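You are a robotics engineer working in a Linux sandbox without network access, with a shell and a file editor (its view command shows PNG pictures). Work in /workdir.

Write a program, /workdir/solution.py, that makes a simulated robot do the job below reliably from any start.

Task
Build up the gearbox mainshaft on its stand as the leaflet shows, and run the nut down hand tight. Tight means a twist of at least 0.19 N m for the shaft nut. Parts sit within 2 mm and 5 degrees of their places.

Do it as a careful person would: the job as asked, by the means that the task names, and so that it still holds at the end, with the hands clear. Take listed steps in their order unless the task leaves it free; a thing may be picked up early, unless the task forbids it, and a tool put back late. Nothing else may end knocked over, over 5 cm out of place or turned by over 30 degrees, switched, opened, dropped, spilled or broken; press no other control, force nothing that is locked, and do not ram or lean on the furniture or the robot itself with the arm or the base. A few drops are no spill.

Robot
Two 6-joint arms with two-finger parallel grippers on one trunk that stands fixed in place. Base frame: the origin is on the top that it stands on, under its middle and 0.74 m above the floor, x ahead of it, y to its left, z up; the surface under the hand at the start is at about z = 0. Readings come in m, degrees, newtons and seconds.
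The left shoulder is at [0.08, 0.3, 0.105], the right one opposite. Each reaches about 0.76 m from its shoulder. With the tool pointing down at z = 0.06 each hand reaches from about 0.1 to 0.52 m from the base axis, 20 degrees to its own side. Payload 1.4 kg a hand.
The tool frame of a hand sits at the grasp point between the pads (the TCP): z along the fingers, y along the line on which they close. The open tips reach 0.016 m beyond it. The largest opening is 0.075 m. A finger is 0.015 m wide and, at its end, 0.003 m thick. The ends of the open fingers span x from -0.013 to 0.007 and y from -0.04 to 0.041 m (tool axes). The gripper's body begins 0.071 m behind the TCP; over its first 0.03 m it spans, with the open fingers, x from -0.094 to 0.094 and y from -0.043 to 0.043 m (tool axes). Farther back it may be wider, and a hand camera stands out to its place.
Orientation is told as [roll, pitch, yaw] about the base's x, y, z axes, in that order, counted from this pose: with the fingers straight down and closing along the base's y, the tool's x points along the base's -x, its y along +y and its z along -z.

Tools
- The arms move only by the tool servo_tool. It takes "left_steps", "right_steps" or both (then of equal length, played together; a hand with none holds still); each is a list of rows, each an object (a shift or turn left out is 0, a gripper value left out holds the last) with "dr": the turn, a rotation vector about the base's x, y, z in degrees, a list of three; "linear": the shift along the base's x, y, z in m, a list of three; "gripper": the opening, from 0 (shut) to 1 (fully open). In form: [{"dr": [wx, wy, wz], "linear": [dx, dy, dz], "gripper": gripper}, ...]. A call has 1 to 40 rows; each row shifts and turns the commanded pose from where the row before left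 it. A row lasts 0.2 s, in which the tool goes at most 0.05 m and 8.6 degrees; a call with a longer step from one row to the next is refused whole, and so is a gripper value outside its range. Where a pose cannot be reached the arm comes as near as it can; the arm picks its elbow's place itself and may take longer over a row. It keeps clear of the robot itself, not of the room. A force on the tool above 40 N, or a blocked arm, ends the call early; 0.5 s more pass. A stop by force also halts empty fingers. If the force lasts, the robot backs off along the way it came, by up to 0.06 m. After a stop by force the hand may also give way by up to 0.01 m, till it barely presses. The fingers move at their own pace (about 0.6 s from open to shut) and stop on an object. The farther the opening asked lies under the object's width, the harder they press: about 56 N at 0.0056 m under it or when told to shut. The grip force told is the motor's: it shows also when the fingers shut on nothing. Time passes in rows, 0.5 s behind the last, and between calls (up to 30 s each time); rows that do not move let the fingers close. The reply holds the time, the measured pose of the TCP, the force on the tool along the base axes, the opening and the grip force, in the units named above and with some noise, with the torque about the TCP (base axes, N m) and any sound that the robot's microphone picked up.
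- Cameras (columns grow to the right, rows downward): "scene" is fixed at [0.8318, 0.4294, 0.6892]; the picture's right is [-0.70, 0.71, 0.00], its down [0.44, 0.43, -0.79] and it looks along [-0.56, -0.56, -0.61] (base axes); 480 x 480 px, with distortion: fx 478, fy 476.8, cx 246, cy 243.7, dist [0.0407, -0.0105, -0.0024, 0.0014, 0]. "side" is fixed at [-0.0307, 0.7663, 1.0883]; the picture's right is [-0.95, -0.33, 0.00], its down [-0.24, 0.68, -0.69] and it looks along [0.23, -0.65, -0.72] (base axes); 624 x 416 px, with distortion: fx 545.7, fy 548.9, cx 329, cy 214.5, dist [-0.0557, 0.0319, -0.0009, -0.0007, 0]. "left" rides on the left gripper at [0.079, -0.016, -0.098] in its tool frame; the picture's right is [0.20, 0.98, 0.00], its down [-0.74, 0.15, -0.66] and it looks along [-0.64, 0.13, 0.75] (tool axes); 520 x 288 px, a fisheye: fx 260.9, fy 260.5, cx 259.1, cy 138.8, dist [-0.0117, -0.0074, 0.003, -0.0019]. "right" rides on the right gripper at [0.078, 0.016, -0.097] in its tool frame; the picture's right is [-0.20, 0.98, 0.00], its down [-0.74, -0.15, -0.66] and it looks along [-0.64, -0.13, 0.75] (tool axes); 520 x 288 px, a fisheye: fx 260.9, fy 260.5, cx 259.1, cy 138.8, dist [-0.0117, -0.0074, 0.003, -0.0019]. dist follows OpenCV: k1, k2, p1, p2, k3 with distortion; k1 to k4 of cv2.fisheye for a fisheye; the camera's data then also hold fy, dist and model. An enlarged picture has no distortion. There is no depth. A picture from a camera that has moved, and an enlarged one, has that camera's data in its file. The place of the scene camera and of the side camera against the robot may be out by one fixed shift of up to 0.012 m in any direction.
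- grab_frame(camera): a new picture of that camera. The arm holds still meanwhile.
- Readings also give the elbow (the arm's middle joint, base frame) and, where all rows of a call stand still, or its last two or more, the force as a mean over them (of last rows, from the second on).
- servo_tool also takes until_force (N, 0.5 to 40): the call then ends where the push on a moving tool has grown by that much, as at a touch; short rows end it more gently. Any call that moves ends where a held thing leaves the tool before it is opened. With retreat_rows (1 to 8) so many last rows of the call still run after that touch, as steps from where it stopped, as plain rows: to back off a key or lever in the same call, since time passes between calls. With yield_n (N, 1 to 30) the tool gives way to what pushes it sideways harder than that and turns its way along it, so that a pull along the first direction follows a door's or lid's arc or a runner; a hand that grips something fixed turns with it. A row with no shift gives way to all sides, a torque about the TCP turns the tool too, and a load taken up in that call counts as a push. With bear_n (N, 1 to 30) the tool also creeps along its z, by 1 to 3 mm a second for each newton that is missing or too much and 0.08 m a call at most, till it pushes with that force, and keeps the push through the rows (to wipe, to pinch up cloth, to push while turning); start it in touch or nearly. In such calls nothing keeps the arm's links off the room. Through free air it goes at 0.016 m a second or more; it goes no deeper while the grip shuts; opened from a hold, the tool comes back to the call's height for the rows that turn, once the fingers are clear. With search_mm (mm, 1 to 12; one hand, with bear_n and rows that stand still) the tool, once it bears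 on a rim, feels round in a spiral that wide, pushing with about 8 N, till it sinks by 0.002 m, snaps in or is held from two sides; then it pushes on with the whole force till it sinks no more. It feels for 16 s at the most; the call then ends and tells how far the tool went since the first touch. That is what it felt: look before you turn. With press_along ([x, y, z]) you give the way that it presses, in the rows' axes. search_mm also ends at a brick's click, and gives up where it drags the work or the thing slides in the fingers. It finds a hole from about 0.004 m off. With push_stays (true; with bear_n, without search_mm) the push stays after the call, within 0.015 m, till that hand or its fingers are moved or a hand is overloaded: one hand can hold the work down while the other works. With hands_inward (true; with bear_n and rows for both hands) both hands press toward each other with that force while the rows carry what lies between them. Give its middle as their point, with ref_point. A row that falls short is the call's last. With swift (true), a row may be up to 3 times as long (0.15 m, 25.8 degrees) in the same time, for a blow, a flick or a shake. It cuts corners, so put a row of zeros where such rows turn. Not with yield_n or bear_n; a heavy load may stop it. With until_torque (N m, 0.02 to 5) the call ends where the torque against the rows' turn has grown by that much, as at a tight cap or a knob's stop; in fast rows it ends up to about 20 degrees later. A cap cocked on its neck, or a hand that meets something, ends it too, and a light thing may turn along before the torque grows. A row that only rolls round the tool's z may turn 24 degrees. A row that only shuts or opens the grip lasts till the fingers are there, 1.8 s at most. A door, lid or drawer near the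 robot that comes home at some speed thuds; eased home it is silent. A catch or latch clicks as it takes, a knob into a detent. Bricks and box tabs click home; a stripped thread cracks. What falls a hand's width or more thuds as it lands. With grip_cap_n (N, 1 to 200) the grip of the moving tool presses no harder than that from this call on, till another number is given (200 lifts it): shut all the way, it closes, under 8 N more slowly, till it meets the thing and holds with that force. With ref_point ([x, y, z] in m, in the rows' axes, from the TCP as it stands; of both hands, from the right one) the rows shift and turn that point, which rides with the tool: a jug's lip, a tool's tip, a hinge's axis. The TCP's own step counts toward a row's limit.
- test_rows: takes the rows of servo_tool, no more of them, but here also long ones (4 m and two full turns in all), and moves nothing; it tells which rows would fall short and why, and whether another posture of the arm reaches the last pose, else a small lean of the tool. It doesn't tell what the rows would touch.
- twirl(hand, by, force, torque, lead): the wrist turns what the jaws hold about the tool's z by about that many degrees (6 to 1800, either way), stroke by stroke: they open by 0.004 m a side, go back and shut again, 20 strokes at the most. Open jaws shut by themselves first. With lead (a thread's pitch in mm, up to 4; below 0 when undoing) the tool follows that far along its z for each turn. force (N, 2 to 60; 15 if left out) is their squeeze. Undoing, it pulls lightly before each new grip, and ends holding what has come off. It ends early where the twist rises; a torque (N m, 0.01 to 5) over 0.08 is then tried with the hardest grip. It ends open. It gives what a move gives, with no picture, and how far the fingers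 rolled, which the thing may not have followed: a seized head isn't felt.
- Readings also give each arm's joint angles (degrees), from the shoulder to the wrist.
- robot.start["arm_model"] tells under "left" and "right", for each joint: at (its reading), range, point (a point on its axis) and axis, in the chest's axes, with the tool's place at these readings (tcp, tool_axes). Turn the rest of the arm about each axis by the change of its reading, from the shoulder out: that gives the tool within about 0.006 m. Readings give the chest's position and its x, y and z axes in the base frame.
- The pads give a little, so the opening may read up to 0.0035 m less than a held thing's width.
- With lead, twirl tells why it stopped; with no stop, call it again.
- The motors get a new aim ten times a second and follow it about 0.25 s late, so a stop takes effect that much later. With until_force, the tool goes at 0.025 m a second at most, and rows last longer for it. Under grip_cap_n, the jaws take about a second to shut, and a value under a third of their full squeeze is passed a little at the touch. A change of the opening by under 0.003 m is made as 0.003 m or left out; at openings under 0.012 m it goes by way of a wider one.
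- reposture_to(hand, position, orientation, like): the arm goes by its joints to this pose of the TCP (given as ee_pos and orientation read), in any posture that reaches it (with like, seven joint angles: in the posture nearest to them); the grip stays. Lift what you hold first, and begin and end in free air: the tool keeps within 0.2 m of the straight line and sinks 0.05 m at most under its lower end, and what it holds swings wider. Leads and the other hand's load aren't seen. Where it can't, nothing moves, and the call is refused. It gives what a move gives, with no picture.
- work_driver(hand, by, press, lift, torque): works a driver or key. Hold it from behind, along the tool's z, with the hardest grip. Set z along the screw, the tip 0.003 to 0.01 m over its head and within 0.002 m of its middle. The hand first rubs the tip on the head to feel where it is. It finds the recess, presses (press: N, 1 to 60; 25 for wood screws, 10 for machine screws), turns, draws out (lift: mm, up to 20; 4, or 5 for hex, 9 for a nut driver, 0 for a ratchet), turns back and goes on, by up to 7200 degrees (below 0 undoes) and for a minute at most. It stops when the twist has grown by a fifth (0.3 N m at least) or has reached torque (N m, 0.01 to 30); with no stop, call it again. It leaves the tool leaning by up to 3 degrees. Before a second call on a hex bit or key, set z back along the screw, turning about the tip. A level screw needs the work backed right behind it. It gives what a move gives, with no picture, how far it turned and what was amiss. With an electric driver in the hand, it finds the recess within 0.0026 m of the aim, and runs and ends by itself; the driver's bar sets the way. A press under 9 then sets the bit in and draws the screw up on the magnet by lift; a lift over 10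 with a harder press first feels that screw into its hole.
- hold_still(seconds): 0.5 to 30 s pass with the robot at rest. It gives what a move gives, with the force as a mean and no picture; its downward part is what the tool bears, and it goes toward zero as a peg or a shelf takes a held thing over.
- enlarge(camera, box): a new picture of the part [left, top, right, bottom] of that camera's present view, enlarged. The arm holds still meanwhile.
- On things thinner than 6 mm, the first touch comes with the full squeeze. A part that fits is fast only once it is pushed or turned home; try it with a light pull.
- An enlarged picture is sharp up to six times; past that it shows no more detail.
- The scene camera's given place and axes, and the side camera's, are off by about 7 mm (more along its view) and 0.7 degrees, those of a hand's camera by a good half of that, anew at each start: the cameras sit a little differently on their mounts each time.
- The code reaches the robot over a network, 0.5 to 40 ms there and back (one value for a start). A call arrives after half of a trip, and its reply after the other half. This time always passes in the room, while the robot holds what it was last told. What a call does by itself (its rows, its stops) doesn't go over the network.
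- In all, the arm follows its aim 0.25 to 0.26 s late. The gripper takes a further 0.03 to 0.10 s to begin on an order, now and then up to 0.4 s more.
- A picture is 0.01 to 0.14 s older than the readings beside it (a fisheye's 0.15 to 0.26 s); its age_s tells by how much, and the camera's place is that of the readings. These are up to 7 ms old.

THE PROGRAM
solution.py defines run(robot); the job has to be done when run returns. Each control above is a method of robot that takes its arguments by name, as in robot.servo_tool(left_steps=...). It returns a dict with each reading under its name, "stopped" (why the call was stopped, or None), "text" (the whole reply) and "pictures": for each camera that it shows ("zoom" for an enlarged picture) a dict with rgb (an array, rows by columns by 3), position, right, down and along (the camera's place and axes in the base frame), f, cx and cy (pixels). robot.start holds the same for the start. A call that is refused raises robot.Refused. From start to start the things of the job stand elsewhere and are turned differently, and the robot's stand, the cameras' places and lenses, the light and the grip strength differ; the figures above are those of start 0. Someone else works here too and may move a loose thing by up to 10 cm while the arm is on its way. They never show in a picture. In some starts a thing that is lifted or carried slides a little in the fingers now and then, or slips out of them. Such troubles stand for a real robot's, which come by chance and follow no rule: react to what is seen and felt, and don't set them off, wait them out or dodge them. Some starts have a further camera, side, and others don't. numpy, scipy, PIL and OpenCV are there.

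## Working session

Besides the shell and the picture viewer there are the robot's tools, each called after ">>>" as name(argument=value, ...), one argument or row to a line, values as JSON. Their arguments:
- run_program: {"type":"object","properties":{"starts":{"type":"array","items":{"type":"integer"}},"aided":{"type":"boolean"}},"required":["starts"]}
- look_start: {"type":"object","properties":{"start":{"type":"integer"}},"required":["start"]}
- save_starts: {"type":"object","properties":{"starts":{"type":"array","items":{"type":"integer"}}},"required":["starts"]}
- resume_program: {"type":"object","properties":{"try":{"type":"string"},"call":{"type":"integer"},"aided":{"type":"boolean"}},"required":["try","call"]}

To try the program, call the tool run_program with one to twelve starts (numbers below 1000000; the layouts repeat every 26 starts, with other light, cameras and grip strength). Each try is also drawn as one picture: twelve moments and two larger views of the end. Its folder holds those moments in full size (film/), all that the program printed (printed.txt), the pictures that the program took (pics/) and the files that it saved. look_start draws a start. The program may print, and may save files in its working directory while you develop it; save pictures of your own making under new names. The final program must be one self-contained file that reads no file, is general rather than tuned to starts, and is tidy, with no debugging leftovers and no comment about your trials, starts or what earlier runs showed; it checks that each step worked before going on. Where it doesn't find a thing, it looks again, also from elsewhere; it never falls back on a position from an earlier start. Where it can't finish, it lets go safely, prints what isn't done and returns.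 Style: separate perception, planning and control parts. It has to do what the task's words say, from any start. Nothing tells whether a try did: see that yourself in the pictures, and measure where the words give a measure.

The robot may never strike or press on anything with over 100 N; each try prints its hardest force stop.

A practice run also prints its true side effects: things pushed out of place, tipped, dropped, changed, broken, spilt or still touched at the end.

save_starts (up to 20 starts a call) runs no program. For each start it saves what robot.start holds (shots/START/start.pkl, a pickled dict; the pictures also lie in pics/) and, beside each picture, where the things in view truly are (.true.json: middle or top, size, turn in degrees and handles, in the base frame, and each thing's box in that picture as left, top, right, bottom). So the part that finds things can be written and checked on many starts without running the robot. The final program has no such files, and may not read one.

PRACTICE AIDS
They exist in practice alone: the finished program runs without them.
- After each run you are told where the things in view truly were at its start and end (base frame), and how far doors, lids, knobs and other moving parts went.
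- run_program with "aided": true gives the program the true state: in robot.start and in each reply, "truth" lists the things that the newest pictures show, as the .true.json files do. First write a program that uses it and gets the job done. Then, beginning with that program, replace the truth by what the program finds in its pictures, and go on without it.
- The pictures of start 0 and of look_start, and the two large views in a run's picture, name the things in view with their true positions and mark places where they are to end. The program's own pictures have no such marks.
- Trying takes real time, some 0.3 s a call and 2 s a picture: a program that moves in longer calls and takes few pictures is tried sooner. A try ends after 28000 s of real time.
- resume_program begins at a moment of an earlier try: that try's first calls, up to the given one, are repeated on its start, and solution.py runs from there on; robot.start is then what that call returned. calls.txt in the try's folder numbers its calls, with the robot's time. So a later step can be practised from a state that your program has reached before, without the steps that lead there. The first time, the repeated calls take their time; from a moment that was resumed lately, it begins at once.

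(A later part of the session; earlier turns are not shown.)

```bash
cd /workdir && cat src/a_head.py src/c_shape.py src/f_find.py
```

```text
"""Build up the gearbox mainshaft on its stand and run the nut down hand tight."""
import copy
import itertools
from contextlib import suppress
from dataclasses import dataclass, replace
from functools import cached_property, lru_cache

import cv2
import numpy as np
from scipy.optimize import linear_sum_assignment
from scipy.spatial import ConvexHull
from scipy.spatial.transform import Rotation

MM = 0.001
DEG = np.pi / 180
UP = np.array([0.0, 0.0, 1.0])
HANDS = ("left", "right")


class Trouble(Exception):
    """A step did not work, and may be tried again."""


class Changed(Exception):
    """Things are not where they were when a step was planned."""


class Hopeless(Exception):
    """The job cannot go on."""


# ======================================================================================
# Geometry
# ======================================================================================
def unit(v):
    v = np.asarray(v, float)
    return v / np.maximum(np.linalg.norm(v, axis=-1, keepdims=True), 1e-12)


def turn(vector):
    """The rotation matrix of a rotation vector."""
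    return Rotation.from_rotvec(vector).as_matrix()


def turn_vector(matrix):
    return Rotation.from_matrix(matrix).as_rotvec()


def swing(a, b):
    """The shortest rotation vector that takes direction a to direction b."""
    axis = np.cross(a, b)
    return unit(axis) * np.arctan2(np.linalg.norm(axis), np.dot(a, b))


def wrap(angle, period=2 * np.pi):
    return (angle + period / 2) % period - period / 2


def heading(angle):
    return np.array([np.cos(angle), np.sin(angle), 0.0])


class Pose:
    """A rigid placement: rotation R, then shift p."""

    def __init__(self, p=(0, 0, 0), R=None):
        self.p = np.array(p, float)
        self.R = np.eye(3) if R is None else np.array(R, float)

    def __matmul__(self, other):
        return Pose(self.p + self.R @ other.p, self.R @ other.R)

    def __call__(self, points):
        return np.asarray(points, float) @ self.R.T + self.p

    @property
    def inv(self):
        return Pose(-self.R.T @ self.p, self.R.T)

    @property
    def axis(self):
        return self.R[:, 2]

    @property
    def yaw(self):
        return np.arctan2(self.R[1, 0] - self.R[0, 1], self.R[0, 0] + self.R[1, 1])

    def moved(self, step):
        """Shifted by step[:3] and turned about its own origin by step[3:], in the outer axes."""
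        return Pose(self.p + step[:3], turn(step[3:]) @ self.R)

    def shifted(self, shift):
        return Pose(self.p + shift, self.R)

    def spun(self, angle):
        """Turned about its own z."""
        return Pose(self.p, self.R @ turn(UP * angle))

    def minus(self, other):
        """The step that moves other onto this pose."""
        return np.r_[self.p - other.p, turn_vector(self.R @ other.R.T)]


def spread(shift, angle):
    """The covariance of a pose from its standard deviations in mm and degrees, one or three of each."""
    return np.diag(np.r_[np.ones(3) * shift * MM, np.ones(3) * angle * DEG] ** 2)


def turned_spread(covariance, R):
    both = np.kron(np.eye(2), R)
    return both @ covariance @ both.T
# ======================================================================================
# Perception: models of the things
# ======================================================================================
class Shape:
    """The edges of a thing, given in mm about its own z.

    profiles: the sections (r, z) of its turned bodies; hulls: the corners of its other, convex pieces;
    rings: circular edges (r, z); walls: cones (r0, z0, r1, z1) that show an outline;
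    lines: straight edges (from, to); symmetry: how often the straight edges repeat in one turn.
    """
    CELL, BORDER = 0.25 * MM, 2 * MM

    def __init__(self, profiles=(), rings=(), walls=(), lines=(), hulls=(), symmetry=0, spacing=1.5):
        self.profiles, self.hulls = [np.array(p, float) for p in profiles], [np.array(h, float) for h in hulls]
        self.rings, self.walls, self.lines = np.reshape(rings, (-1, 2)), np.reshape(walls, (-1, 4)), np.reshape(lines, (-1, 2, 3))
        self.symmetry, self.spacing = symmetry, spacing
        self.radius, self.height = np.vstack(self.profiles + [(0, 0)]).max(0) * MM

    def __add__(self, other):
        return Shape(self.profiles + other.profiles, np.vstack([self.rings, other.rings]), np.vstack([self.walls, other.walls]),
                     np.vstack([self.lines, other.lines]), self.hulls + other.hulls, max(self.symmetry, other.symmetry), self.spacing)

    def placed(self, z=0.0, spin=0.0, way=1):
        """Raised by z mm and turned; with way -1 it is first turned over."""
        R = turn(UP * spin) @ np.diag([1, way, way])
        return Shape([p * (1, way) + (0, z) for p in self.profiles], self.rings * (1, way) + (0, z),
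                     self.walls * (1, way, 1, way) + (0, z, 0, z), self.lines @ R.T + UP * z,
                     [h @ R.T + UP * z for h in self.hulls], self.symmetry, self.spacing)

    @cached_property
    def turned_over(self):
        return self.placed(self.height / MM, way=-1)

    @cached_property
    def smooth(self):
        """Without the edges that depend on how it is turned."""
        return Shape(self.profiles, self.rings, self.walls, spacing=self.spacing)

    @cached_property
    def straight(self):
        """Only the edges that depend on how it is turned."""
        return Shape(self.profiles, lines=self.lines, hulls=self.hulls, spacing=self.spacing)

    @cached_property
    def planes(self):
        return [ConvexHull(corners * MM).equations for corners in self.hulls]

    @cached_property
    def depth(self):
        """How far each cell of the section lies inside the turned bodies."""
        cells = np.zeros((int((self.height + 2 * self.BORDER) / self.CELL), int((self.radius + self.BORDER) / self.CELL)), np.uint8)
        for profile in self.profiles:
            cv2.fillPoly(cells, [np.round((profile * MM + (0, self.BORDER)) / self.CELL * 16).astype(np.int32)], 1, shift=4)
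        return (cv2.distanceTransform(cells, cv2.DIST_L2, 3) - cv2.distanceTransform(1 - cells, cv2.DIST_L2, 3)) * self.CELL

    @cached_property
    def samples(self):
        """Points and tangents along the fixed edges, and (r, z, slope, side) along the walls."""
        points, tangents, rows = [np.zeros((0, 3))], [np.zeros((0, 3))], []
        for r, z in self.rings:
            a = np.linspace(0, 2 * np.pi, 8 * int(r * 0.8 / self.spacing + 1), endpoint=False)
            points.append(np.c_[r * np.cos(a), r * np.sin(a), z + 0 * a])
            tangents.append(np.c_[-np.sin(a), np.cos(a), 0 * a])
        for a, b in self.lines:
            n = int(np.linalg.norm(b - a) / self.spacing + 0.7) or 1
            points.append(a + (np.arange(n)[:, None] + 0.5) / n * (b - a))
            tangents.append(np.tile(unit(b - a), (n, 1)))
        for r0, z0, r1, z1 in self.walls:
            n = int(abs(z1 - z0) / self.spacing * 1.5 + 0.7) or 1
            for t in (np.arange(n) + 0.5) / n:
                rows += [((r0 + t * (r1 - r0)) * MM, (z0 + t * (z1 - z0)) * MM, (r1 - r0) / (z1 - z0), s) for s in (1, -1)]
        return np.vstack(points) * MM, np.vstack(tangents), np.reshape(rows, (-1, 4))

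    def edges(self, eye):
        """Points and tangents of all edges and outlines for a camera at eye (own axes)."""
        points, tangents, walls = self.samples
        if self.symmetry > 6:
            crowded = (abs(tangents[:, 2]) > 0.5) & (abs((unit(points[:, :2]) * unit(eye[:2] - points[:, :2])).sum(1)) < 0.45)
            points, tangents = points[~crowded], tangents[~crowded]
        r, z, slope, side = walls.T
        cosine = (r + slope * (eye[2] - z)) / max(np.hypot(eye[0], eye[1]), 1e-6)
        a = np.arctan2(eye[1], eye[0]) + side * np.arccos(np.clip(cosine, -1, 1))
        return (np.vstack([points, np.c_[r * np.cos(a), r * np.sin(a), z]]),
                np.vstack([tangents, unit(np.c_[slope * np.cos(a), slope * np.sin(a), 1 + 0 * a])]))

    def hides(self, points, eye, margin=-0.6 * MM):
        """Which points (own axes) lie behind the thing, grown by the margin, seen from eye."""
        hidden = np.zeros(len(points), bool)
        for planes in self.planes:
            here, there = points @ planes[:, :3].T + planes[:, 3] - margin, planes[:, :3] @ eye + planes[:, 3] - margin
            crossing = here / np.where(abs(here - there) < 1e-12, 1e-12, here - there)
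            hidden |= np.where(there < here, crossing, 0).max(1).clip(0) < np.where(there >= here, crossing, 1).min(1).clip(None, 1)
        if not self.radius:
            return hidden
        way = unit(eye - points)
        flat = np.maximum((way[:, :2] ** 2).sum(1), 1e-9)
        nearest = -(points[:, :2] * way[:, :2]).sum(1) / flat
        half = np.sqrt(np.maximum(nearest ** 2 + ((self.radius + margin) ** 2 - (points[:, :2] ** 2).sum(1)) / flat, 0))
        levels = (np.array([[-margin], [self.height + margin]]) - points[:, 2]) / np.where(abs(way[:, 2]) < 1e-9, 1e-9, way[:, 2])
        first = np.maximum(np.maximum(nearest - half, levels.min(0)), 0)
        last = np.minimum(np.minimum(nearest + half, levels.max(0)), np.linalg.norm(eye - points, axis=1))
        near = np.flatnonzero(last > first)
        t = first[near, None] + (last - first)[near, None] * np.linspace(0.01, 0.99, 36)
        x, y, z = (points[near, k, None] + t * way[near, k, None] for k in range(3))
        rows = np.clip((z + self.BORDER) / self.CELL + 0.5, 0, self.depth.shape[0] - 1).astype(int)
        columns = np.clip(np.hypot(x, y) / self.CELL + 0.5, 0, self.depth.shape[1] - 1).astype(int)
        hidden[near] |= (self.depth[rows, columns] > -margin).any(1)
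        return hidden


def polar(r, angle, z):
    return (r * np.cos(angle), r * np.sin(angle), z)


def repeated(count, *strokes):
    """Straight edges (r, angle in pitches, z to the same), repeated evenly round z."""
    pitch = 2 * np.pi / count
    return [(polar(r0, (k + a0) * pitch, z0), polar(r1, (k + a1) * pitch, z1))
            for k in range(count) for r0, a0, z0, r1, a1, z1 in strokes]


def teeth(count, root, tip, z, phase=0.0, foot=0.41, top=0.11):
    """The flanks and tips of a toothed rim in the plane z."""
    return repeated(count, (root, phase - foot, z, tip, phase - top, z), (root, phase + foot, z, tip, phase + top, z),
                    (tip, phase - top, z, tip, phase + top, z))


def splines(count, r, half, low, high, phase=0.0):
    """The long edges of splines whose faces at radius r are twice half a pitch's share wide."""
    return repeated(count, *[(r, phase + s * half, low, r, phase + s * half, high) for s in (1, -1)])


def cuboid(x, y, z):
    """The corners of a box from its three ranges."""
    return list(itertools.product(x, y, z))


def rectangle(x, y, z, inset=0.04):
    corners = np.array([(x, y, z), (-x, y, z), (-x, -y, z), (x, -y, z)])
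    return [(a + (b - a) * inset, b + (a - b) * inset) for a, b in zip(corners, np.roll(corners, 1, 0))]


def bush(radius, height, bore, inner=1.0, outer=0.6, rings=(), walls=None, groove=(), **more):
    """A chamfered ring."""
    side = [(radius, outer), *groove, (radius, height - outer), (radius - outer, height)]
    hole = [(bore + inner, height), (bore, height - inner), (bore, inner)]
    return Shape([[(bore + inner, 0), (radius - outer, 0)] + side + hole], side + hole + list(rings),
                 [(radius, 1, radius, height - 1)] if walls is None else walls, **more)


def needle_cage(radius, height, bore):
    cage = radius - 0.45
    walls = [(cage, 0.7, cage, 3.5), (radius - 0.05, 5, radius - 0.05, height - 5), (cage, height - 3.5, cage, height - 0.7)]
    return bush(cage, height, bore, walls=walls)


def synchro_ring():
    wall = [(21.5, 0), (24.35, 0), (24.35, 2.5), (22.6, 2.5), (22.6, 7), (22.1, 7.5), (20.5, 7.5), (20.5, 1)]
    return Shape([wall], wall[:1] + wall[3:], [(22.6, 3, 22.6, 6.5)], teeth(36, 24.35, 26, 0) + teeth(36, 24.35, 26, 2.5), symmetry=36)


def gear(radius, width, bore, count, twist):
    """A helical gear with its dog ring and its cone on top."""
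    height, root = width + 12, radius - 4
    cone = [(20.35, width + 4), (20.1, height - 1.2), (19, height), (bore + 1.25, height), (bore, height - 1.25), (bore, 1.25), (bore + 1.25, 0)]
    lines = teeth(count, root, radius, 0) + teeth(count, root, radius, width, twist)
    lines += repeated(count, *[(radius, s + twist * a, width * a, radius, s + twist * b, width * b)
                               for s in (0.11, -0.11) for a, b in ((0.1, 0.5), (0.5, 0.9))])
    return Shape([cone + [(root + 1, 0), (root + 1, width), (25, width), (25, width + 4)]], cone,
                 [(20.35, width + 4.5, 20.1, height - 1.5)], lines, symmetry=count, spacing=2)


def synchro_hub():
    lines = splines(18, 25.2, 0.2, 2, 13.5) + splines(18, 23, 0.22, 2, 13.5) + repeated(18, (25.2, -0.2, 1.8, 25.2, 0.2, 1.8))
    return bush(22.95, 16, 12.65, walls=(), lines=lines, symmetry=18)


def selector_sleeve():
    groove = [(30, 8.5), (27.8, 8.5), (27.8, 15.5), (30, 15.5)]
    lines = splines(18, 23.3, 0.2, 2, 22) + repeated(18, *[(23.3, s, 22.1, 25.4, s * 0.92, 22.1) for s in (0.2, -0.2)])
    return bush(30, 24, 25.4, 0.7, groove=groove, walls=[(30, 1, 30, 8.5), (30, 15.5, 30, 23)], lines=lines, symmetry=18, spacing=2)


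def shaft_nut():
    corner = 17.3
    lines = repeated(6, (corner, 0, 16, corner, 1, 16), (corner, 0, 2.5, corner, 1, 2.5), (corner, 0, 3.5, corner, 0, 15))
    return Shape([[(8.85, 0), (17.5, 0), (17.5, 2.5), (14.8, 2.5), (14.8, 16), (8.85, 16)]], [(17.5, 0.2), (17.5, 2.5), (8.85, 16)], (),
                 lines, [[polar(corner, k * np.pi / 3, z) for k in range(6) for z in (2.5, 16)]], symmetry=6)


def stand_shape():
    """The plate, its boss and the bare shaft."""
    body = [(0, 0), (28.25, 0), (28.25, 30.3), (27, 31.5), (11.5, 31.5), (11.5, 44), (19, 44), (19, 50), (12.5, 50), (12.5, 81), (11.5, 83),
            (11.5, 98), (10, 99), (10, 144), (8.5, 147), (8.5, 154), (7, 154), (7, 158), (5, 160), (0, 160)]
    rings = [(28.25, 10), (27.9, 30.1), (11.5, 30.5), (19, 44), (19, 50), (12.5, 50), (12.5, 81), (7, 158), (5, 160)]
    walls = [(28.25, 12, 28.25, 28), (11.5, 32, 11.5, 44), (19, 45, 19, 49), (12.45, 51, 12.45, 80), (9.95, 100, 9.95, 143.5),
             (8.5, 149, 8.5, 153), (6.95, 155, 6.95, 157.7)]
    return Shape([body], rings, walls, rectangle(58.9, 58.9, 10) + rectangle(60, 60, 1), [cuboid((-60, 60), (-60, 60), (0, 10))], 4, 2)


@lru_cache(maxsize=64)
def finger_shape(opening):
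    """The two fingers and the gripper's body in the tool's axes."""
    lines, hulls = [], [cuboid((-92, 6), (-48, 48), (-110, -66))]
    for side in (1, -1):
        def at(x, y, z):
            return np.array([x, side * (y + opening / MM / 2), z])
        heel, back, toe = at(-6.82, -0.28, 12.71), at(-43.98, 1.58, -30), at(6.15, -0.28, 13.6)
        tip, knee, root = at(6.15, 2.18, 15.5), at(6.19, 7.24, -13.3), at(6.35, 18.28, -40)
        for a, b, first, last in ((heel, back, 0.05, 1), (tip, knee, 0.08, 0.92), (knee, root, 0.08, 1), (heel, toe, 0.2, 0.8)):
            lines.append((a + (b - a) * first, a + (b - a) * last))
        lines.append((at(6.15, 0.3, 13.6), at(6.15, 2.2, 13.6)))
        waist = [knee, at(6.2, -0.3, -13.3), at(-29.5, 0.8, -13.3), at(-29.5, 5, -13.3)]
        hulls.append(waist + [heel, toe, tip, at(-6.82, 2.2, 13)])
        hulls.append(waist + [at(6.5, 30, -68), at(6.5, -0.3, -68), at(-77, 3, -68), at(-77, 25, -68)])
    return Shape(lines=lines, hulls=hulls, spacing=1.0)


@dataclass(eq=False)
class Kind:
    """A part: its width between the pads, and the heights of its underside on the shaft (seat) and of the fingertips over it (tips)."""
    name: str
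    shape: Shape
    width: float
    seat: float
    tips: float
    rest: float = 0.0

    @property
    def height(self):
        return self.shape.height

    @property
    def least_match(self):
        """How well it has to match a picture to count as seen; the black parts show fewer of their edges."""
        return 0.21 if self in (LARGE_CAGE, HUB, SMALL_CAGE) else 0.32


RIB_TOP = 16 * MM
SHAFT_TOP = 160 * MM
STAND = stand_shape()
PEDESTAL = Shape([[(0, 0), (52, 0), (52, 60), (40, 160), (0, 160)]])
LEAFLET_FOOT, LEAFLET_SLOPE = np.array([0, -0.0965, 0]), np.array([0, 0.484, 0.875])
LEAFLET = Shape(hulls=[[(x, y, z) for x in (-210, 210) for y, z in ((-96.5, 0), (51, 267), (100, 0))]])
SHAFT_SPLINES = Shape(STAND.profiles, lines=splines(6, 12.4, 0.217, 84.5, 96, 0.5))
KINDS = WASHER, LARGE_CAGE, LARGE_GEAR, LOWER_RING, HUB, SLEEVE, UPPER_RING, SMALL_CAGE, SMALL_GEAR, SPACER, BEARING, NUT = (
    Kind("thrust washer", bush(21, 5, 12.65), 42 * MM, 50 * MM, -4 * MM, RIB_TOP),
    Kind("large needle bearing", needle_cage(16, 28, 12.65), 32 * MM, 55 * MM, 16 * MM),
    Kind("large gear", gear(34, 16, 16.15, 30, 1.0), 67.5 * MM, 55 * MM, 3 * MM),
    Kind("lower synchro ring", synchro_ring(), 52 * MM, 75 * MM, -3.5 * MM, RIB_TOP),
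    Kind("synchro hub", synchro_hub(), 50 * MM, 83 * MM, 2.5 * MM),
    Kind("selector sleeve", selector_sleeve(), 60 * MM, 77.5 * MM, 3.5 * MM),
    Kind("upper synchro ring", synchro_ring().turned_over, 52 * MM, 99 * MM, 1 * MM, RIB_TOP),
    Kind("small needle bearing", needle_cage(14, 26, 10.15), 28 * MM, 99 * MM, 10 * MM),
    Kind("small gear", gear(29, 14, 14.15, 25, 0.87).turned_over, 57.5 * MM, 99 * MM, 9 * MM),
    Kind("spacer", bush(18, 12, 10.15), 36 * MM, 125 * MM, 2.2 * MM),
    Kind("ball bearing", bush(23.5, 14, 10.15, rings=[(14.05, 14), (19.75, 14)]), 47 * MM, 137 * MM, 2.5 * MM),
    Kind("shaft nut", shaft_nut(), 33 * MM, 151.4 * MM, 7 * MM))
RINGS, CAGES = (LOWER_RING, UPPER_RING), (LARGE_CAGE, SMALL_CAGE)
NUT_FLATS = 30 * DEG
HUB_BORE = Shape(HUB.shape.profiles, spacing=1, lines=splines(6, 10.45, 0.217, 2.5, 13, 0.5) + repeated(
    6, *[(10.45, 0.283, z, 10.45, 0.717, z) for z in (2, 13.5)], (10.45, 0.283, 13.5, 12.5, 0.316, 13.5), (10.45, 0.717, 13.5, 12.5, 0.684, 13.5)))
# ======================================================================================
# Perception: finding things whose places are unknown
# ======================================================================================
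GOOD_MATCH, FAIR_MATCH = 0.3, 0.23
BOARD_PITCH = 85 * MM


def covered(view, points, blockers=(), margin=3 * MM):
    """Which points (base frame) are outside the picture or behind the fingers or the blockers."""
    camera = view.camera()
    local = camera.inv(points.reshape(-1, 3))
    hidden = ~view.inside(view.pixels(local)) | (local[:, 2] < 0.4 * np.linalg.norm(local, axis=1))
    for shape, place in view.blockers + [(shape, camera.inv @ pose) for shape, pose in blockers]:
        rest = np.flatnonzero(~hidden)
        hidden[rest] = shape.hides(place.inv(local[rest]), place.inv.p, margin)
    return hidden.reshape(points.shape[:-1])


def top_view(view, height, cell, blockers=(), reach=0.6):
    """The picture laid onto a level plane: the cells' colours, their places, and which of them are seen."""
    camera = view.camera()

    def grid(low, high, step):
        x, y = np.meshgrid(np.arange(low[0], high[0], step), np.arange(low[1], high[1], step), indexing="ij")
        return np.stack([x, y, np.full(x.shape, height)], -1)

    coarse = grid((-0.06, -0.75), (0.78, 0.75), 6 * MM)
    seen = ~covered(view, coarse, blockers) & (np.linalg.norm(coarse - camera.p, axis=-1) < reach)
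    if not seen.any():
        return np.zeros((1, 1, 3), np.float32), coarse[:1, :1], seen[:1, :1]
    places = grid(coarse[seen].min(0), coarse[seen].max(0) + cell, cell)
    index = np.round((places - coarse[0, 0]) / (6 * MM)).astype(int)
    seen = seen[index[..., 0].clip(0, seen.shape[0] - 1), index[..., 1].clip(0, seen.shape[1] - 1)]
    return cv2.remap(view.rgb, view.project(places).astype(np.float32), None, cv2.INTER_LINEAR).astype(np.float32), places, seen


def peaks(scores, apart, least):
    """The cells that are highest within so many cells, best first."""
    found = np.argwhere((scores >= cv2.dilate(scores, np.ones((2 * apart + 1,) * 2, np.uint8))) & (scores > least))
    return [tuple(cell) for cell in found[np.argsort(-scores[tuple(found.T)])]]


def round_spots(view, blockers, reach, height=0.018, cell=1.5 * MM):
    """Where the picture shows level circles round one middle, as a part's top does; the places are at this height."""
    colours, places, seen = top_view(view, height, cell, blockers, reach)
    r, g, b = cv2.split(cv2.GaussianBlur(np.log(colours + 12), (0, 0), 0.9))
    dx, dy = (cv2.Scharr(cv2.merge([(r + g + b) / 3, r - b, r + b - 2 * g]), -1, *order, scale=1 / 32) for order in ((1, 0), (0, 1)))
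    scale = seen / ((dx * dx + dy * dy).sum(2) + 0.025 ** 2)
    field = [((dx * dx - dy * dy).sum(2) * scale).astype(np.float32), (2 * (dx * dy).sum(2) * scale).astype(np.float32)]
    y, x = np.mgrid[-26:27, -26:27] * cell
    radii, rings = np.arange(9, 36, 1.5) * MM, []
    for radius in radii:
        ring = np.exp(-0.5 * ((np.hypot(x, y) - radius) / (0.6 * cell)) ** 2)
        kernels = [(wave(2 * np.arctan2(y, x)) * ring / ring.sum()).astype(np.float32) for wave in (np.cos, np.sin)]
        rings.append(sum(cv2.filter2D(f, -1, kernel, borderType=cv2.BORDER_CONSTANT) for f, kernel in zip(field, kernels)))
    scores = np.max([rings[k] + np.max(rings[k + 2:k + 13], 0) for k in range(13)], 0) / 2
    return [places[cell] for cell in peaks(scores, 22, 0.55)]


def blue_spots(view, cell=5 * MM):
    """Where the picture shows a blue patch of the size of the stand's plate, likeliest first."""
    colours, places, seen = top_view(view, 0.01, cell, reach=0.85)
    blue = (colours[..., 2] > 1.3 * colours[..., 0] + 4) & seen
    r = np.hypot(*np.mgrid[-22:23, -22:23]) * cell
    plate, around = ((r > low) & (r < high) for low, high in ((0.02, 0.06), (0.088, 0.108)))
    scores = cv2.filter2D(blue.astype(np.float32), -1, plate / plate.sum() - around / around.sum(), borderType=cv2.BORDER_CONSTANT)
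    return [places[cell] * (1, 1, 0) for cell in peaks(scores, 14, 0.3)[:3]]


def paper_mask(view):
    """1 where the picture shows white paper, -1 where it does not, and 0 on the fingers."""
    colours, _, seen = top_view(view, 0, 8 * MM, reach=0.45)
    wood = np.median(colours[seen], 0)
    white = (cv2.GaussianBlur(view.rgb, (0, 0), 1) > wood * (0.75, 0.9, 1.55)).all(-1).astype(np.uint8)
    mask = cv2.morphologyEx(white, cv2.MORPH_CLOSE, np.ones((11, 11), np.uint8)) * np.float32(2) - 1
    for shape, place in view.blockers:
        for corners in shape.hulls:
            cv2.fillConvexPoly(mask, cv2.convexHull(view.pixels(place(corners * MM)).astype(np.int32)), 0)
    return cv2.GaussianBlur(mask, (0, 0), 1.5)


def find_leaflet(views):
    """The pose of the leaflet's wedge that best explains the paper and the edges in these pictures, and the share of paper that it explains."""
    def face(across, up):
        return np.array([LEAFLET_FOOT + LEAFLET_SLOPE * u + (a, 0, 0) for a in across for u in up])

    def best(score, xs, ys, yaws):
        middles = np.array(list(itertools.product(xs, ys, [0.0])))
        scores = np.array([score(middles[:, None], turn(UP * yaw)) for yaw in yaws])
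        k, j = np.unravel_index(scores.argmax(), scores.shape)
        return Pose(middles[j], turn(UP * yaws[k]))

    wide, tall = np.linspace(-0.195, 0.195, 9), np.linspace(0.02, 0.29, 6)
    inner = np.array([point for point in face(wide, tall) if point[0] < 0.1 or point[2] > 0.1])
    outer = np.vstack([face((-0.225, 0.225), tall), face(wide, [0.32]), face(wide, [0]) - (0, 0.015, 0)])
    points, signs = np.vstack([inner, outer]), np.r_[np.ones(len(inner)), -np.ones(len(outer))]
    pictures = [(view, view.camera().inv, paper_mask(view)) for view in views]

    def votes(middles, R):
        return np.hstack([cv2.remap(mask, view.pixels(local(middles + points @ R.T)).astype(np.float32), None, cv2.INTER_LINEAR) * signs
                          for view, local, mask in pictures])

    rough = best(lambda *pose: votes(*pose).sum(1), np.arange(0.36, 0.8, 0.02), np.arange(-0.5, 0.5, 0.02), np.arange(-160, -19, 5) * DEG)
    rim = np.vstack([face(wide, (0, 0.305)), face((-0.21, 0.21), tall)])
    along = np.array([(1, 0, 0)] * 2 * len(wide) + [LEAFLET_SLOPE] * 2 * len(tall))
    normals = [unit((view.project(rough(rim + 1e-3 * along)) - view.project(rough(rim)))[:, ::-1] * (1, -1)) for view in views]

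    def edges(middles, R):
        total = 0.5 * votes(middles, R).sum(1)
        for (view, local, mask), normal in zip(pictures, normals):
            pixels = view.pixels(local(middles + rim @ R.T)).astype(np.float32)
            c = view.contrast(pixels, normal, 1.6) * (cv2.remap(abs(mask), pixels, None, cv2.INTER_NEAREST) > 0)
            total += (2 * c / (c + 4)).sum(1)
        return total

    near = np.arange(-0.04, 0.041, 0.004)
    pose = best(edges, rough.p[0] + near, rough.p[1] + near, rough.yaw + np.arange(-10, 11) * DEG)
    cast = votes(pose.p[None, None], pose.R)
    return pose, cast.sum() / (abs(cast).sum() + 20)


@dataclass(eq=False)
class Sighting:
    """A round thing on the bench: for each kind of part, the pose that it would have and how well it would match."""
    place: np.ndarray
    poses: dict
    matches: dict

    @property
    def kind(self):
        return max(self.matches, key=self.matches.get)

    @property
    def lead(self):
        """By how much the best match beats the next one, and chance."""
        second, best = sorted([0.26, *self.matches.values()])[-2:]
        return best - second if best > 0.26 else second - best

    @property
    def clear(self):
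        return self.lead > 0.08


def identify(view, place, rests, blockers=()):
    """Try kinds of part on the round spot at this place; rests tells for each how high its underside would lie."""
    camera, sighting = view.camera(), Sighting(place, {}, {})
    way = place - camera.p
    blockers = view.blockers + [(shape, camera.inv @ pose) for shape, pose in blockers]
    doubt = spread(2.5, 0.8)
    doubt[:3, :3] += np.outer(way, way) * 0.009 ** 2
    for kind, rest in rests.items():
        prior = Pose(place + way * (rest + kind.height - place[2]) / way[2] - UP * kind.height)
        fit = locate(view, kind.shape, camera.inv @ prior, turned_spread(doubt, camera.R.T), blockers, False)
        ray = camera.R @ fit.pose.p
        sighting.poses[kind] = Pose(camera.p + ray * (rest - camera.p[2]) / ray[2], turn(UP * (camera @ fit.pose).yaw))
        sighting.matches[kind] = fit.score
    return sighting


def assign(sightings, kinds):
    """For each kind that is found, the sighting that is it."""
    matches = np.array([[sighting.matches.get(kind, 0) for sighting in sightings] for kind in kinds]).reshape(len(kinds), -1)
    rows, columns = linear_sum_assignment(np.maximum(matches, GOOD_MATCH), maximize=True)
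    return {kinds[k]: sightings[j] for k, j in zip(rows, columns) if matches[k, j] > GOOD_MATCH}


def board_pose(washer, middle, upper):
    """The board's pose from the places of its three parts, one of which may have been taken off."""
    pairs = [(washer, upper, -1, 1), (washer, middle, -1, 0), (middle, upper, 0, 1)]
    a, b, i, j = min(pairs, key=lambda pair: max(abs(np.linalg.norm(pair[1] - pair[0]) - BOARD_PITCH * (pair[3] - pair[2])), 8 * MM))
    along = unit((b - a) * (1, 1, 0))
    return Pose(((a + b) / 2 - along * BOARD_PITCH * (i + j) / 2) * (1, 1, 0), turn(UP * np.arctan2(along[1], along[0])))
```

```bash
cd /workdir && cat src/d_view.py src/e_calib.py src/g_eyes.py
```

```text
# ======================================================================================
# Perception: pictures and fitting models to them
# ======================================================================================
class View:
    """A picture with its lens; camera gives its pose for a state of the calibration, and blockers are the fingers in front of it."""

    def __init__(self, picture, camera=None, blockers=()):
        self.rgb, self.camera, self.blockers = picture["rgb"], camera, list(blockers)
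        self.size = np.array(self.rgb.shape[1::-1])
        self.focal = np.array([picture["f"], picture.get("fy", picture["f"])], float)
        self.centre = np.array([picture["cx"], picture["cy"]], float)
        self.model, self.dist = picture.get("model"), picture.get("dist")
        self.cache = {}

    def reduced(self, factor):
        """The same view with factor times fewer pixels each way."""
        if factor < 1.3:
            return self
        small = copy.copy(self)
        small.size, small.cache = np.round(self.size / factor).astype(int), {}
        small.rgb = cv2.resize(self.rgb, tuple(map(int, small.size)), interpolation=cv2.INTER_AREA)
        small.focal, small.centre = self.focal * small.size / self.size, (self.centre + 0.5) * small.size / self.size - 0.5
        return small

    def pixels(self, points):
        """Where points given in the camera's axes fall in the picture."""
        flat, depth = points[..., :2], points[..., 2:]
        k = self.dist
        if self.model == "fisheye":
            r = np.maximum(np.linalg.norm(flat, axis=-1, keepdims=True), 1e-12)
            a = np.arctan2(r, depth)
            s = np.minimum(a * a, 1.7)
            xy = flat / r * a * (1 + s * (k[0] + s * (k[1] + s * (k[2] + s * k[3]))))
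        else:
            xy = flat / np.maximum(depth, 1e-6)
        return xy * self.focal + self.centre

    def project(self, points):
        return self.pixels(self.camera().inv(points))

    def inside(self, pixels, border=2):
        return ((pixels >= border) & (pixels <= self.size - 1 - border)).all(-1)

    def gradients(self, blur):
        """The colour structure tensor (xx, xy, yy), scaled by the grain of the picture."""
        if blur not in self.cache:
            r, g, b = cv2.split(cv2.GaussianBlur(self.rgb.astype(np.float32), (0, 0), blur))
            channels = cv2.merge([(r + g + b) / 3, 0.7 * (r - b), 0.7 * (r + b - 2 * g)])
            dx, dy = (cv2.Scharr(channels, -1, *order, scale=blur / 32) for order in ((1, 0), (0, 1)))
            tensor = cv2.merge([(dx * dx).sum(2), (dx * dy).sum(2), (dy * dy).sum(2)])
            grain = np.sqrt(np.percentile(tensor[::4, ::4, 0] + tensor[::4, ::4, 2], 35))
            self.cache[blur] = tensor / np.float32(0.35 + 1.2 * grain) ** 2
        return self.cache[blur]

    def contrast(self, pixels, normals, blur):
        """How strongly the picture changes across (and not along) edges with these normals."""
        xx, xy, yy = np.moveaxis(cv2.remap(self.gradients(blur), pixels.astype(np.float32), None, cv2.INTER_LINEAR), -1, 0)
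        nx, ny = normals[..., 0], normals[..., 1]
        across = np.maximum(xx * nx * nx + 2 * xy * nx * ny + yy * ny * ny, 0)
        return np.maximum(np.sqrt(across) - 1.5 * np.sqrt(np.maximum(xx + yy - across, 0)), 0)


@dataclass
class Fit:
    """A thing's pose in a camera's axes, what the picture tells of it, and how well its edges match."""
    pose: Pose
    information: np.ndarray
    score: float
    count: int


def visible_edges(view, shape, pose, blockers=()):
    """The edge points that the camera can see (camera axes), their pixels and their normals."""
    eye = pose.inv.p
    points, tangents = shape.edges(eye)
    seen = ~shape.hides(points, eye)
    points, tangents = pose(points[seen]), tangents[seen] @ pose.R.T
    pixels = view.pixels(points)
    along = view.pixels(points + 1e-4 * tangents) - pixels
    seen = view.inside(pixels, 3) & (np.linalg.norm(along, axis=1) * points[:, 2] > 0.25e-4 * view.focal[0])
    for other, place in blockers:
        seen &= ~other.hides(place.inv(points), place.inv.p, 0.6 * MM)
    return points[seen], pixels[seen], unit(along[seen, ::-1] * (1, -1))


def edge_candidates(view, pixels, normals, reach, blur):
    """The strongest edges on each search line: their offsets along it, and how distinct they are."""
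    offsets = np.arange(-int(reach / blur * 1.6) - 2, int(reach / blur * 1.6) + 3) * blur / 1.6
    c = view.contrast(pixels[:, None] + offsets[:, None] * normals[:, None], normals[:, None], blur)
    before, here, after = c[:, :-2], c[:, 1:-1], c[:, 2:]
    peak = np.where((here >= before) & (here > after), here, 0)
    exact = offsets[1:-1] + np.clip(0.5 * (after - before) / np.maximum(2 * here - before - after, 1e-9), -0.5, 0.5) * blur / 1.6
    best = np.argsort(-peak, axis=1)[:, :4]
    strength = np.take_along_axis(peak, best, 1)
    return np.take_along_axis(exact, best, 1), strength ** 2 / (strength ** 2 + 4) * strength / (strength + 0.4 * strength[:, :1] + 1e-9) * 1.4


def pose_jacobian(view, pose, points, pixels, normals):
    """How each edge point moves along its normal with a step of the pose."""
    shift = np.stack([((view.pixels(points + 1e-5 * e) - pixels) * normals).sum(1) / 1e-5 for e in np.eye(3)], 1)
    return np.hstack([shift, np.cross(points - pose.p, shift)])


def refine(view, shape, pose, prior, covariance, blockers=(), reaches=(8, 4, 2)):
    """Pull a model onto the edges near it; prior is the expected pose."""
    trust = np.linalg.inv(covariance)
    fit = Fit(pose, np.zeros((6, 6)), 0.0, 0)
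    for reach in reaches:
        points, pixels, normals = visible_edges(view, shape, pose, blockers)
        if len(points) < 12:
            return Fit(pose, np.zeros((6, 6)), 0.0, 0)
        offsets, quality = edge_candidates(view, pixels, normals, 1.5 * reach + 1, 1.0 if reach < 6 else 1.6)
        jacobian = pose_jacobian(view, pose, points, pixels, normals)
        known, step = pose.minus(prior), np.zeros(6)
        for width in reach * np.array([0.7, 0.55, 0.45, 0.35, 0.35]):
            miss = offsets - (jacobian @ step)[:, None]
            match = quality * np.exp(-0.5 * (miss / width) ** 2)
            share = match / (match.sum(1, keepdims=True) + 0.15)
            information = (jacobian.T * share.sum(1)) @ jacobian / (2.5 * width) ** 2
            pull = jacobian.T @ (share * miss).sum(1) / (2.5 * width) ** 2
            step += np.linalg.solve(information + trust, pull - trust @ (known + step))
        pose = pose.moved(step)
        fit = Fit(pose, information, float(match.max(1).mean()), len(points))
    return fit


def coarse_places(view, shape, pose, reach, blockers=(), keep=3):
    """Slide a model over the picture by up to reach pixels; the best places with their scores."""
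    points, pixels, normals = visible_edges(view, shape, pose, blockers)
    if len(points) < 12:
        return []
    some = np.linspace(0, len(points) - 1, min(len(points), 160)).astype(int)
    blur = 1.0 if reach <= 16 else 1.6 if reach <= 32 else 2.5
    steps = np.arange(-int(reach / blur / 1.3), int(reach / blur / 1.3) + 1) * blur * 1.3
    grid = np.stack(np.meshgrid(steps, steps), -1).reshape(-1, 2)
    c = view.contrast(pixels[some, None] + grid, normals[some, None].astype(np.float32), blur)
    scores = (c / (c + 4)).mean(0).reshape(len(steps), -1).astype(np.float32)
    peaks = np.flatnonzero(scores >= cv2.dilate(scores, np.ones((3, 3), np.uint8)))
    middle = points.mean(0)
    sideways = np.linalg.svd(middle[None])[2][1:]
    moves = (view.pixels(middle + 1e-4 * sideways) - view.pixels(middle)) / 1e-4
    found = []
    for k in peaks[np.argsort(-scores.ravel()[peaks])[:keep]]:
        tilt = turn(swing(unit(middle), unit(middle + grid[k] @ np.linalg.inv(moves) @ sideways)))
        found.append((float(scores.ravel()[k]), Pose(R=tilt) @ pose))
    return found


def edge_sum(view, shape, pose, blockers=(), blur=1.3):
    """How much contrast there is along a model's edges, just where they are."""
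    _, pixels, normals = visible_edges(view, shape, pose, blockers)
    c = view.contrast(pixels[None], normals[None], blur) if len(pixels) else np.zeros(1)
    return (c / (c + 4)).sum() / (len(pixels) + 20)


def best_spin(view, shape, pose, blockers=(), steps=12):
    """The pose turned about its z to where its straight edges match best."""
    turned = (pose.spun(a) for a in np.arange(steps) * 2 * np.pi / steps / shape.symmetry)
    return max(turned, key=lambda pose: edge_sum(view, shape.straight, pose, blockers))


def locate(view, shape, prior, covariance, blockers=(), spin_known=True):
    """Find a thing near its expected pose (camera axes): first coarsely in a reduced picture, then finely."""
    middle = prior(UP * shape.height / 2)
    distance = np.linalg.norm(middle)
    along = unit(middle) @ covariance[:3, :3] @ unit(middle)
    across = np.linalg.eigvalsh(covariance[:3, :3] - np.outer(unit(middle), unit(middle) @ covariance[:3, :3]).T)[-1]
    size = min(max(shape.radius, 0.4 * shape.height) or 0.04, max(0.034, 5 * np.sqrt(across)))
    small = view.reduced(view.focal[0] * size / distance / 42)
    reach = min(3 * np.sqrt(across) / distance * small.focal[0] + 2, 70)
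    count = int(min(2.5 * np.sqrt(along) / distance, 0.15) / 0.035 + 0.5)
    turns = [0.0] if spin_known or not shape.hulls else np.arange(-0.5, 0.5, 1 / 12) * 2 * np.pi / shape.symmetry
    coarse = shape if spin_known or shape.hulls else shape.smooth
    places = [place for k in range(-count, count + 1) for a in turns
              for place in coarse_places(small, coarse, prior.shifted(middle * 0.035 * k).spun(a), reach, blockers)]
    if not spin_known:
        covariance = covariance + np.outer(np.r_[0, 0, 0, prior.axis], np.r_[0, 0, 0, prior.axis]) * (10 * DEG) ** 2

    def expected(pose):
        return prior if spin_known else prior.spun((prior.inv @ pose).yaw)

    def merit(fit):
        miss = fit.pose.minus(expected(fit.pose))
        return fit.score - 0.004 * miss @ np.linalg.solve(covariance, miss)

    def pulled(picture, model, pose, reaches):
        return refine(picture, model, pose, expected(pose), covariance, blockers, reaches)

    starts = [prior] + [pose for _, pose in sorted(places, key=lambda place: -place[0])[:5]]
    fits = [pulled(small, coarse, pose, (4, 3, 2)) for pose in starts]
    finals, tried = [Fit(prior, np.zeros((6, 6)), 0.0, 0)], []
    for fit in sorted(fits, key=merit, reverse=True):
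        if len(tried) < 3 and all(np.linalg.norm(fit.pose.minus(other)[:3]) > 0.7 * MM for other in tried):
            tried.append(fit.pose)
            pose = fit.pose
            if coarse is not shape and shape.symmetry:
                pose = best_spin(view, shape, pulled(view, coarse, pose, (6, 4)).pose, blockers)
            finals.append(pulled(view, shape, pose, (6, 4, 3, 2)))
    return max(finals, key=merit)
# ======================================================================================
# Perception: where the hands and the stand truly are
# ======================================================================================
class Calibration:
    """A Kalman filter for the stand's place and for each arm's errors: its joints' offsets, a step of its base and one of its tool."""
    PARTS = {"left": slice(0, 18), "right": slice(18, 36), "stand": slice(36, 39)}
    BACKLASH = np.array([0.11, 0.07, 0.03, 0.04, 0.05, 0.07]) * DEG
    NOISE = spread(0.7, 0.2)

    def __init__(self):
        self.x = np.zeros(39)
        arm = np.r_[np.array([0.5, 0.6, 0.6, 3, 1.2, 3]) * DEG, np.array([15, 10, 8]) * MM, np.array([0.6, 1, 0.8]) * DEG,
                    np.array([0.7, 0.7, 1.2]) * MM, np.full(3, 0.2 * DEG)]
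        self.P = np.diag(np.r_[arm, arm, 1, 1, 1] ** 2)
        for hand in HANDS:
            self.x[self.PARTS[hand]][[1, 2, 10, 14]] = 0.4 * DEG, 0.3 * DEG, -0.9 * DEG, -1.0 * MM
            for azimuth, r, z in ((0, 0.33, 0.1), (0.9, 0.3, 0.06), (-0.4, 0.25, 0.06), (0.4, 0.42, 0.06)):
                azimuth *= MIRROR[hand][1]
                read = Pose(arm_base(hand) + heading(azimuth) * r + UP * z, attitude(azimuth, 0))
                joints = inverse(hand, read)
                self.update(lambda x: self.tool(hand, joints, x).minus(read)[:3], np.eye(3) * (8 * MM) ** 2)

    def tool(self, hand, joints, x=None):
        """The true tool pose at these read joint angles."""
        x = (self.x if x is None else x)[self.PARTS[hand]]
        base = Pose(arm_base(hand))
        return base.moved(x[6:12]) @ base.inv @ forward(hand, joints + x[:6]) @ Pose().moved(x[12:])

    def joints(self, hand, tool):
        """The joint angles to be read at this true tool pose, or None."""
        x, base = self.x[self.PARTS[hand]], Pose(arm_base(hand))
        joints = inverse(hand, base @ base.moved(x[6:12]).inv @ tool @ Pose().moved(x[12:]).inv)
        return None if joints is None else joints - x[:6]

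    def stand(self, x=None):
        x, y, yaw = (self.x if x is None else x)[self.PARTS["stand"]]
        return Pose((x, y, 0), turn(UP * yaw))

    def guess_stand(self, pose):
        part = self.PARTS["stand"]
        self.x[part] = *pose.p[:2], pose.yaw
        self.P[part], self.P[:, part] = 0, 0
        self.P[part, part] = np.diag([0.08, 0.08, 10 * DEG]) ** 2

    def linear(self, miss):
        """A function of the state, and its slopes."""
        here = miss(self.x)
        return here, np.array([miss(self.x + 1e-5 * e) - here for e in np.eye(len(self.x))]).T / 1e-5

    def doubt(self, miss):
        slopes = self.linear(miss)[1]
        return slopes @ self.P @ slopes.T

    def update(self, miss, noise):
        """Learn that miss(state) is zero but for the noise; what is far off counts for less."""
        here, slopes = self.linear(miss)
        known = slopes @ self.P @ slopes.T
        surprise = here @ np.linalg.solve(known + noise, here)
        gain = self.P @ slopes.T @ np.linalg.inv(known + noise * max(1, surprise / 12) ** 2)
        self.x = self.x - gain @ here
        self.P = self.P - gain @ slopes @ self.P
        self.P = (self.P + self.P.T) / 2
        return surprise
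# ======================================================================================
# Perception: looking and measuring
# ======================================================================================
def outline(pose, radius, low, high):
    """Points round an upright cylinder about a pose."""
    return pose([polar(radius, a, z) for a in np.arange(8) * np.pi / 4 for z in (low, high)])


def stand_outline(stand):
    return np.vstack([outline(stand, 0.085, 0, 0.01), stand([UP * SHAFT_TOP])])


class Eyes:
    """Takes pictures with the hands' cameras, measures things in them, and keeps the calibration up to date."""

    def __init__(self, rig, arms, calibration):
        self.rig, self.arms, self.calibration = rig, arms, calibration
        self.lenses = {hand: rig.call("grab_frame", camera=hand)["pictures"][hand] for hand in HANDS}
        self.mounts = {hand: camera_mount(hand) for hand in HANDS}
        self.held_matches = {}

    def preview(self, hand, tool):
        """What the camera would cover from this pose of the tool."""
        mount = self.mounts[hand]
        return View(self.lenses[hand], lambda: tool @ mount, [(finger_shape(FULL_OPENING), mount.inv)])

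    def picture(self, hand, box=None):
        if box is None:
            picture = self.rig.call("grab_frame", camera=hand)["pictures"][hand]
        else:
            picture = self.rig.call("enlarge", camera=hand, box=[int(round(edge)) for edge in box])["pictures"]["zoom"]
        joints, mount = self.arms[hand].joints, self.mounts[hand]
        return View(picture, lambda x=None: self.calibration.tool(hand, joints, x) @ mount, [(finger_shape(self.arms[hand].width), mount.inv)])

    def close_up(self, hand, points, border=8):
        """An enlarged picture of these points."""
        lens = self.preview(hand, self.arms[hand].pose)
        pixels = lens.project(points)
        low, high = (np.clip(corner, 0, lens.size) for corner in (pixels.min(0) - border, pixels.max(0) + border))
        half = np.clip((high - low).max() / 2, 36, lens.size.min() / 2)
        middle = np.clip((low + high) / 2, half, lens.size - half)
        return self.picture(hand, [*(middle - half), *(middle + half)])

    def find_mount(self, hand):
        """Tell from the fingers how the camera sits on the hand; returns how well they matched."""
        view = self.picture(hand, (130, 50, 390, 288))
        fit = locate(view, finger_shape(self.arms[hand].width), camera_mount(hand).inv, spread(np.array([3, 3, 4.5]), 0.3))
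        if fit.score > 0.5:
            self.mounts[hand] = fit.pose.inv
        return fit.score

    def find_stand(self, hand, view, known):
        """Try the blue patches in a picture till one is the stand; known tells whether it has been found before."""
        for place in blue_spots(view):
            close = self.close_up(hand, stand_outline(Pose(place)), 16)
            camera = close.camera()
            doubt = spread(12, 2.5)
            doubt[:3, :3] += np.outer(place - camera.p, place - camera.p) * 0.08 ** 2
            fit = locate(close, STAND, camera.inv @ Pose(place), turned_spread(doubt, camera.R.T), close.blockers, False)
            if fit.score > 1.3 * GOOD_MATCH and fit.count > 200:
                if not known:
                    self.calibration.guess_stand(camera @ fit.pose)
                fit.pose = fit.pose.spun(np.round((self.calibration.stand().yaw - (camera @ fit.pose).yaw) / (np.pi / 2)) * np.pi / 2)
                self.learn(close, fit, self.calibration.stand, np.zeros((6, 6)))
                return True
        return False

    def measure(self, view, shape, place, doubt, blockers=(), spin_known=False):
        """Fit a thing expected at place(state), give or take the doubt."""
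        camera = view.camera()
        prior = camera.inv @ place(None)
        doubt = doubt + Calibration.NOISE + self.calibration.doubt(lambda x: (view.camera(x) @ prior).minus(place(x)))
        blockers = view.blockers + [(other, camera.inv @ pose) for other, pose in blockers]
        return locate(view, shape, prior, turned_spread(doubt, camera.R.T), blockers, spin_known)

    def learn(self, view, fit, place, doubt):
        """Improve the calibration by a fit of a thing that is at place(state), give or take the doubt."""
        noise = turned_spread(np.linalg.inv(fit.information + np.linalg.inv(spread(100, 30))), view.camera().R)
        return self.calibration.update(lambda x: (view.camera(x) @ fit.pose).minus(place(x)), noise + Calibration.NOISE + doubt)

    def loose_part(self, view, kind, pose, doubt, blockers=()):
        """The pose of a part that lies flat near this pose, as seen from where the camera is believed to be, and the match."""
        fit = self.measure(view, kind.shape, lambda x: pose, spread(np.array([doubt / MM, doubt / MM, 0.3]), 0.15), blockers)
        if fit.score > GOOD_MATCH:
            seen = view.camera() @ fit.pose
            self.learn(view, fit, lambda x: Pose((*seen.p[:2], pose.p[2]), turn(UP * seen.yaw)), spread(np.array([100, 100, 0.3]), np.array([0.2, 0.2, 30])))
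        return view.camera() @ fit.pose, fit.score

    def stand(self, view, stack, blockers=()):
        """The pose of the stand with what is on it, as seen from where the camera is believed to be, and the match."""
        fit = self.measure(view, stack, self.calibration.stand, spread(1.2, 0.2), blockers, True)
        if fit.score < 1.5 * GOOD_MATCH:
            wider = self.measure(view, stack, self.calibration.stand, spread(4, 0.7), blockers, True)
            fit = wider if wider.score > max(fit.score + 0.03, GOOD_MATCH) else fit
        if fit.score > GOOD_MATCH:
            self.learn(view, fit, self.calibration.stand, np.zeros((6, 6)))
        return view.camera() @ fit.pose if fit.score > FAIR_MATCH else self.calibration.stand(), fit.score

    def held_part(self, view, hand, kind, hold, blockers=()):
        """A part's pose in the tool's axes, and the match; it is expected at hold, and sought farther off if it does not match there."""
        mount, camera = self.mounts[hand], view.camera()
        blockers = view.blockers + [(other, camera.inv @ pose) for other, pose in blockers]

        def near(pose, shift, tilt):
            doubt = turned_spread(spread(np.array([shift, 0.7, shift]), np.array([1.0, tilt, 1.0])), mount.R.T)
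            return locate(view, kind.shape, mount.inv @ pose, doubt, blockers, False)

        fit = near(hold, 2.5, 3)
        if fit.score < 0.85 * self.held_matches.get(kind, 0.6):
            fit = max([fit] + [near(hold.moved(np.array([0, 0, 0, 0, a, 0]) * DEG), 5, 6) for a in (0, -10, 10, -20, 20)], key=lambda fit: fit.score)
        self.held_matches[kind] = fit.score
        return mount @ fit.pose, fit.score

    def part_on_shaft(self, view, kind, stand, stack):
        """A part's pose in the stand's axes, at whatever height it sits, and the match."""
        stand = view.camera().inv @ stand
        blockers, small = view.blockers + [(stack, stand)], view.reduced(view.size.max() / 420)
        poses = [stand @ Pose(UP * z) for z in np.arange(kind.seat - 3 * MM, SHAFT_TOP + 3 * MM, 1.2 * MM)]
        scores = np.array([edge_sum(small, kind.shape.smooth, pose, blockers, 1.6) for pose in poses])
        peaks = [k for k in np.argsort(-scores) if scores[k] == scores[max(k - 1, 0):k + 2].max()][:4]

        def best(starts, aside, tilt):
            doubt = turned_spread(spread(np.array([aside, aside, 1.5]), tilt), stand.R)
            return [locate(view, kind.shape, pose, doubt, blockers, False) for pose in starts]

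        fits, loose = best([poses[k] for k in peaks], 0.7, 1.5), kind in (*RINGS, SLEEVE)
        if loose and max(fit.score for fit in fits) < 1.3 * kind.least_match:
            fits += best([poses[k] for k in {4, 7, 10, 13, *peaks}], 3.5, 5)
        fit = max(fits, key=lambda fit: fit.score * fit.count / (fit.count + 60))
        pose, play = stand.inv @ fit.pose, 0 if loose else 3 * MM
        ray = pose(UP * kind.height / 2) - stand.inv.p
        return pose.shifted(-ray * np.clip(pose.p[:2] @ unit(ray[:2]), -play, play) / np.linalg.norm(ray[:2])), fit.score


def best_phase(view, shape, pose, angles, blockers=()):
    """Of the pose turned by each angle, the one at which these edges match best, and by how much it leads."""
    local = view.camera().inv
    blockers = view.blockers + [(other, local @ place) for other, place in blockers]
    scores = np.array([refine(view, shape, local @ pose.spun(a), local @ pose.spun(a), spread(0.15, 0.2), blockers, (3,)).score for a in angles])
    return pose.spun(angles[scores.argmax()]), np.diff(np.sort(scores))[-1]
```

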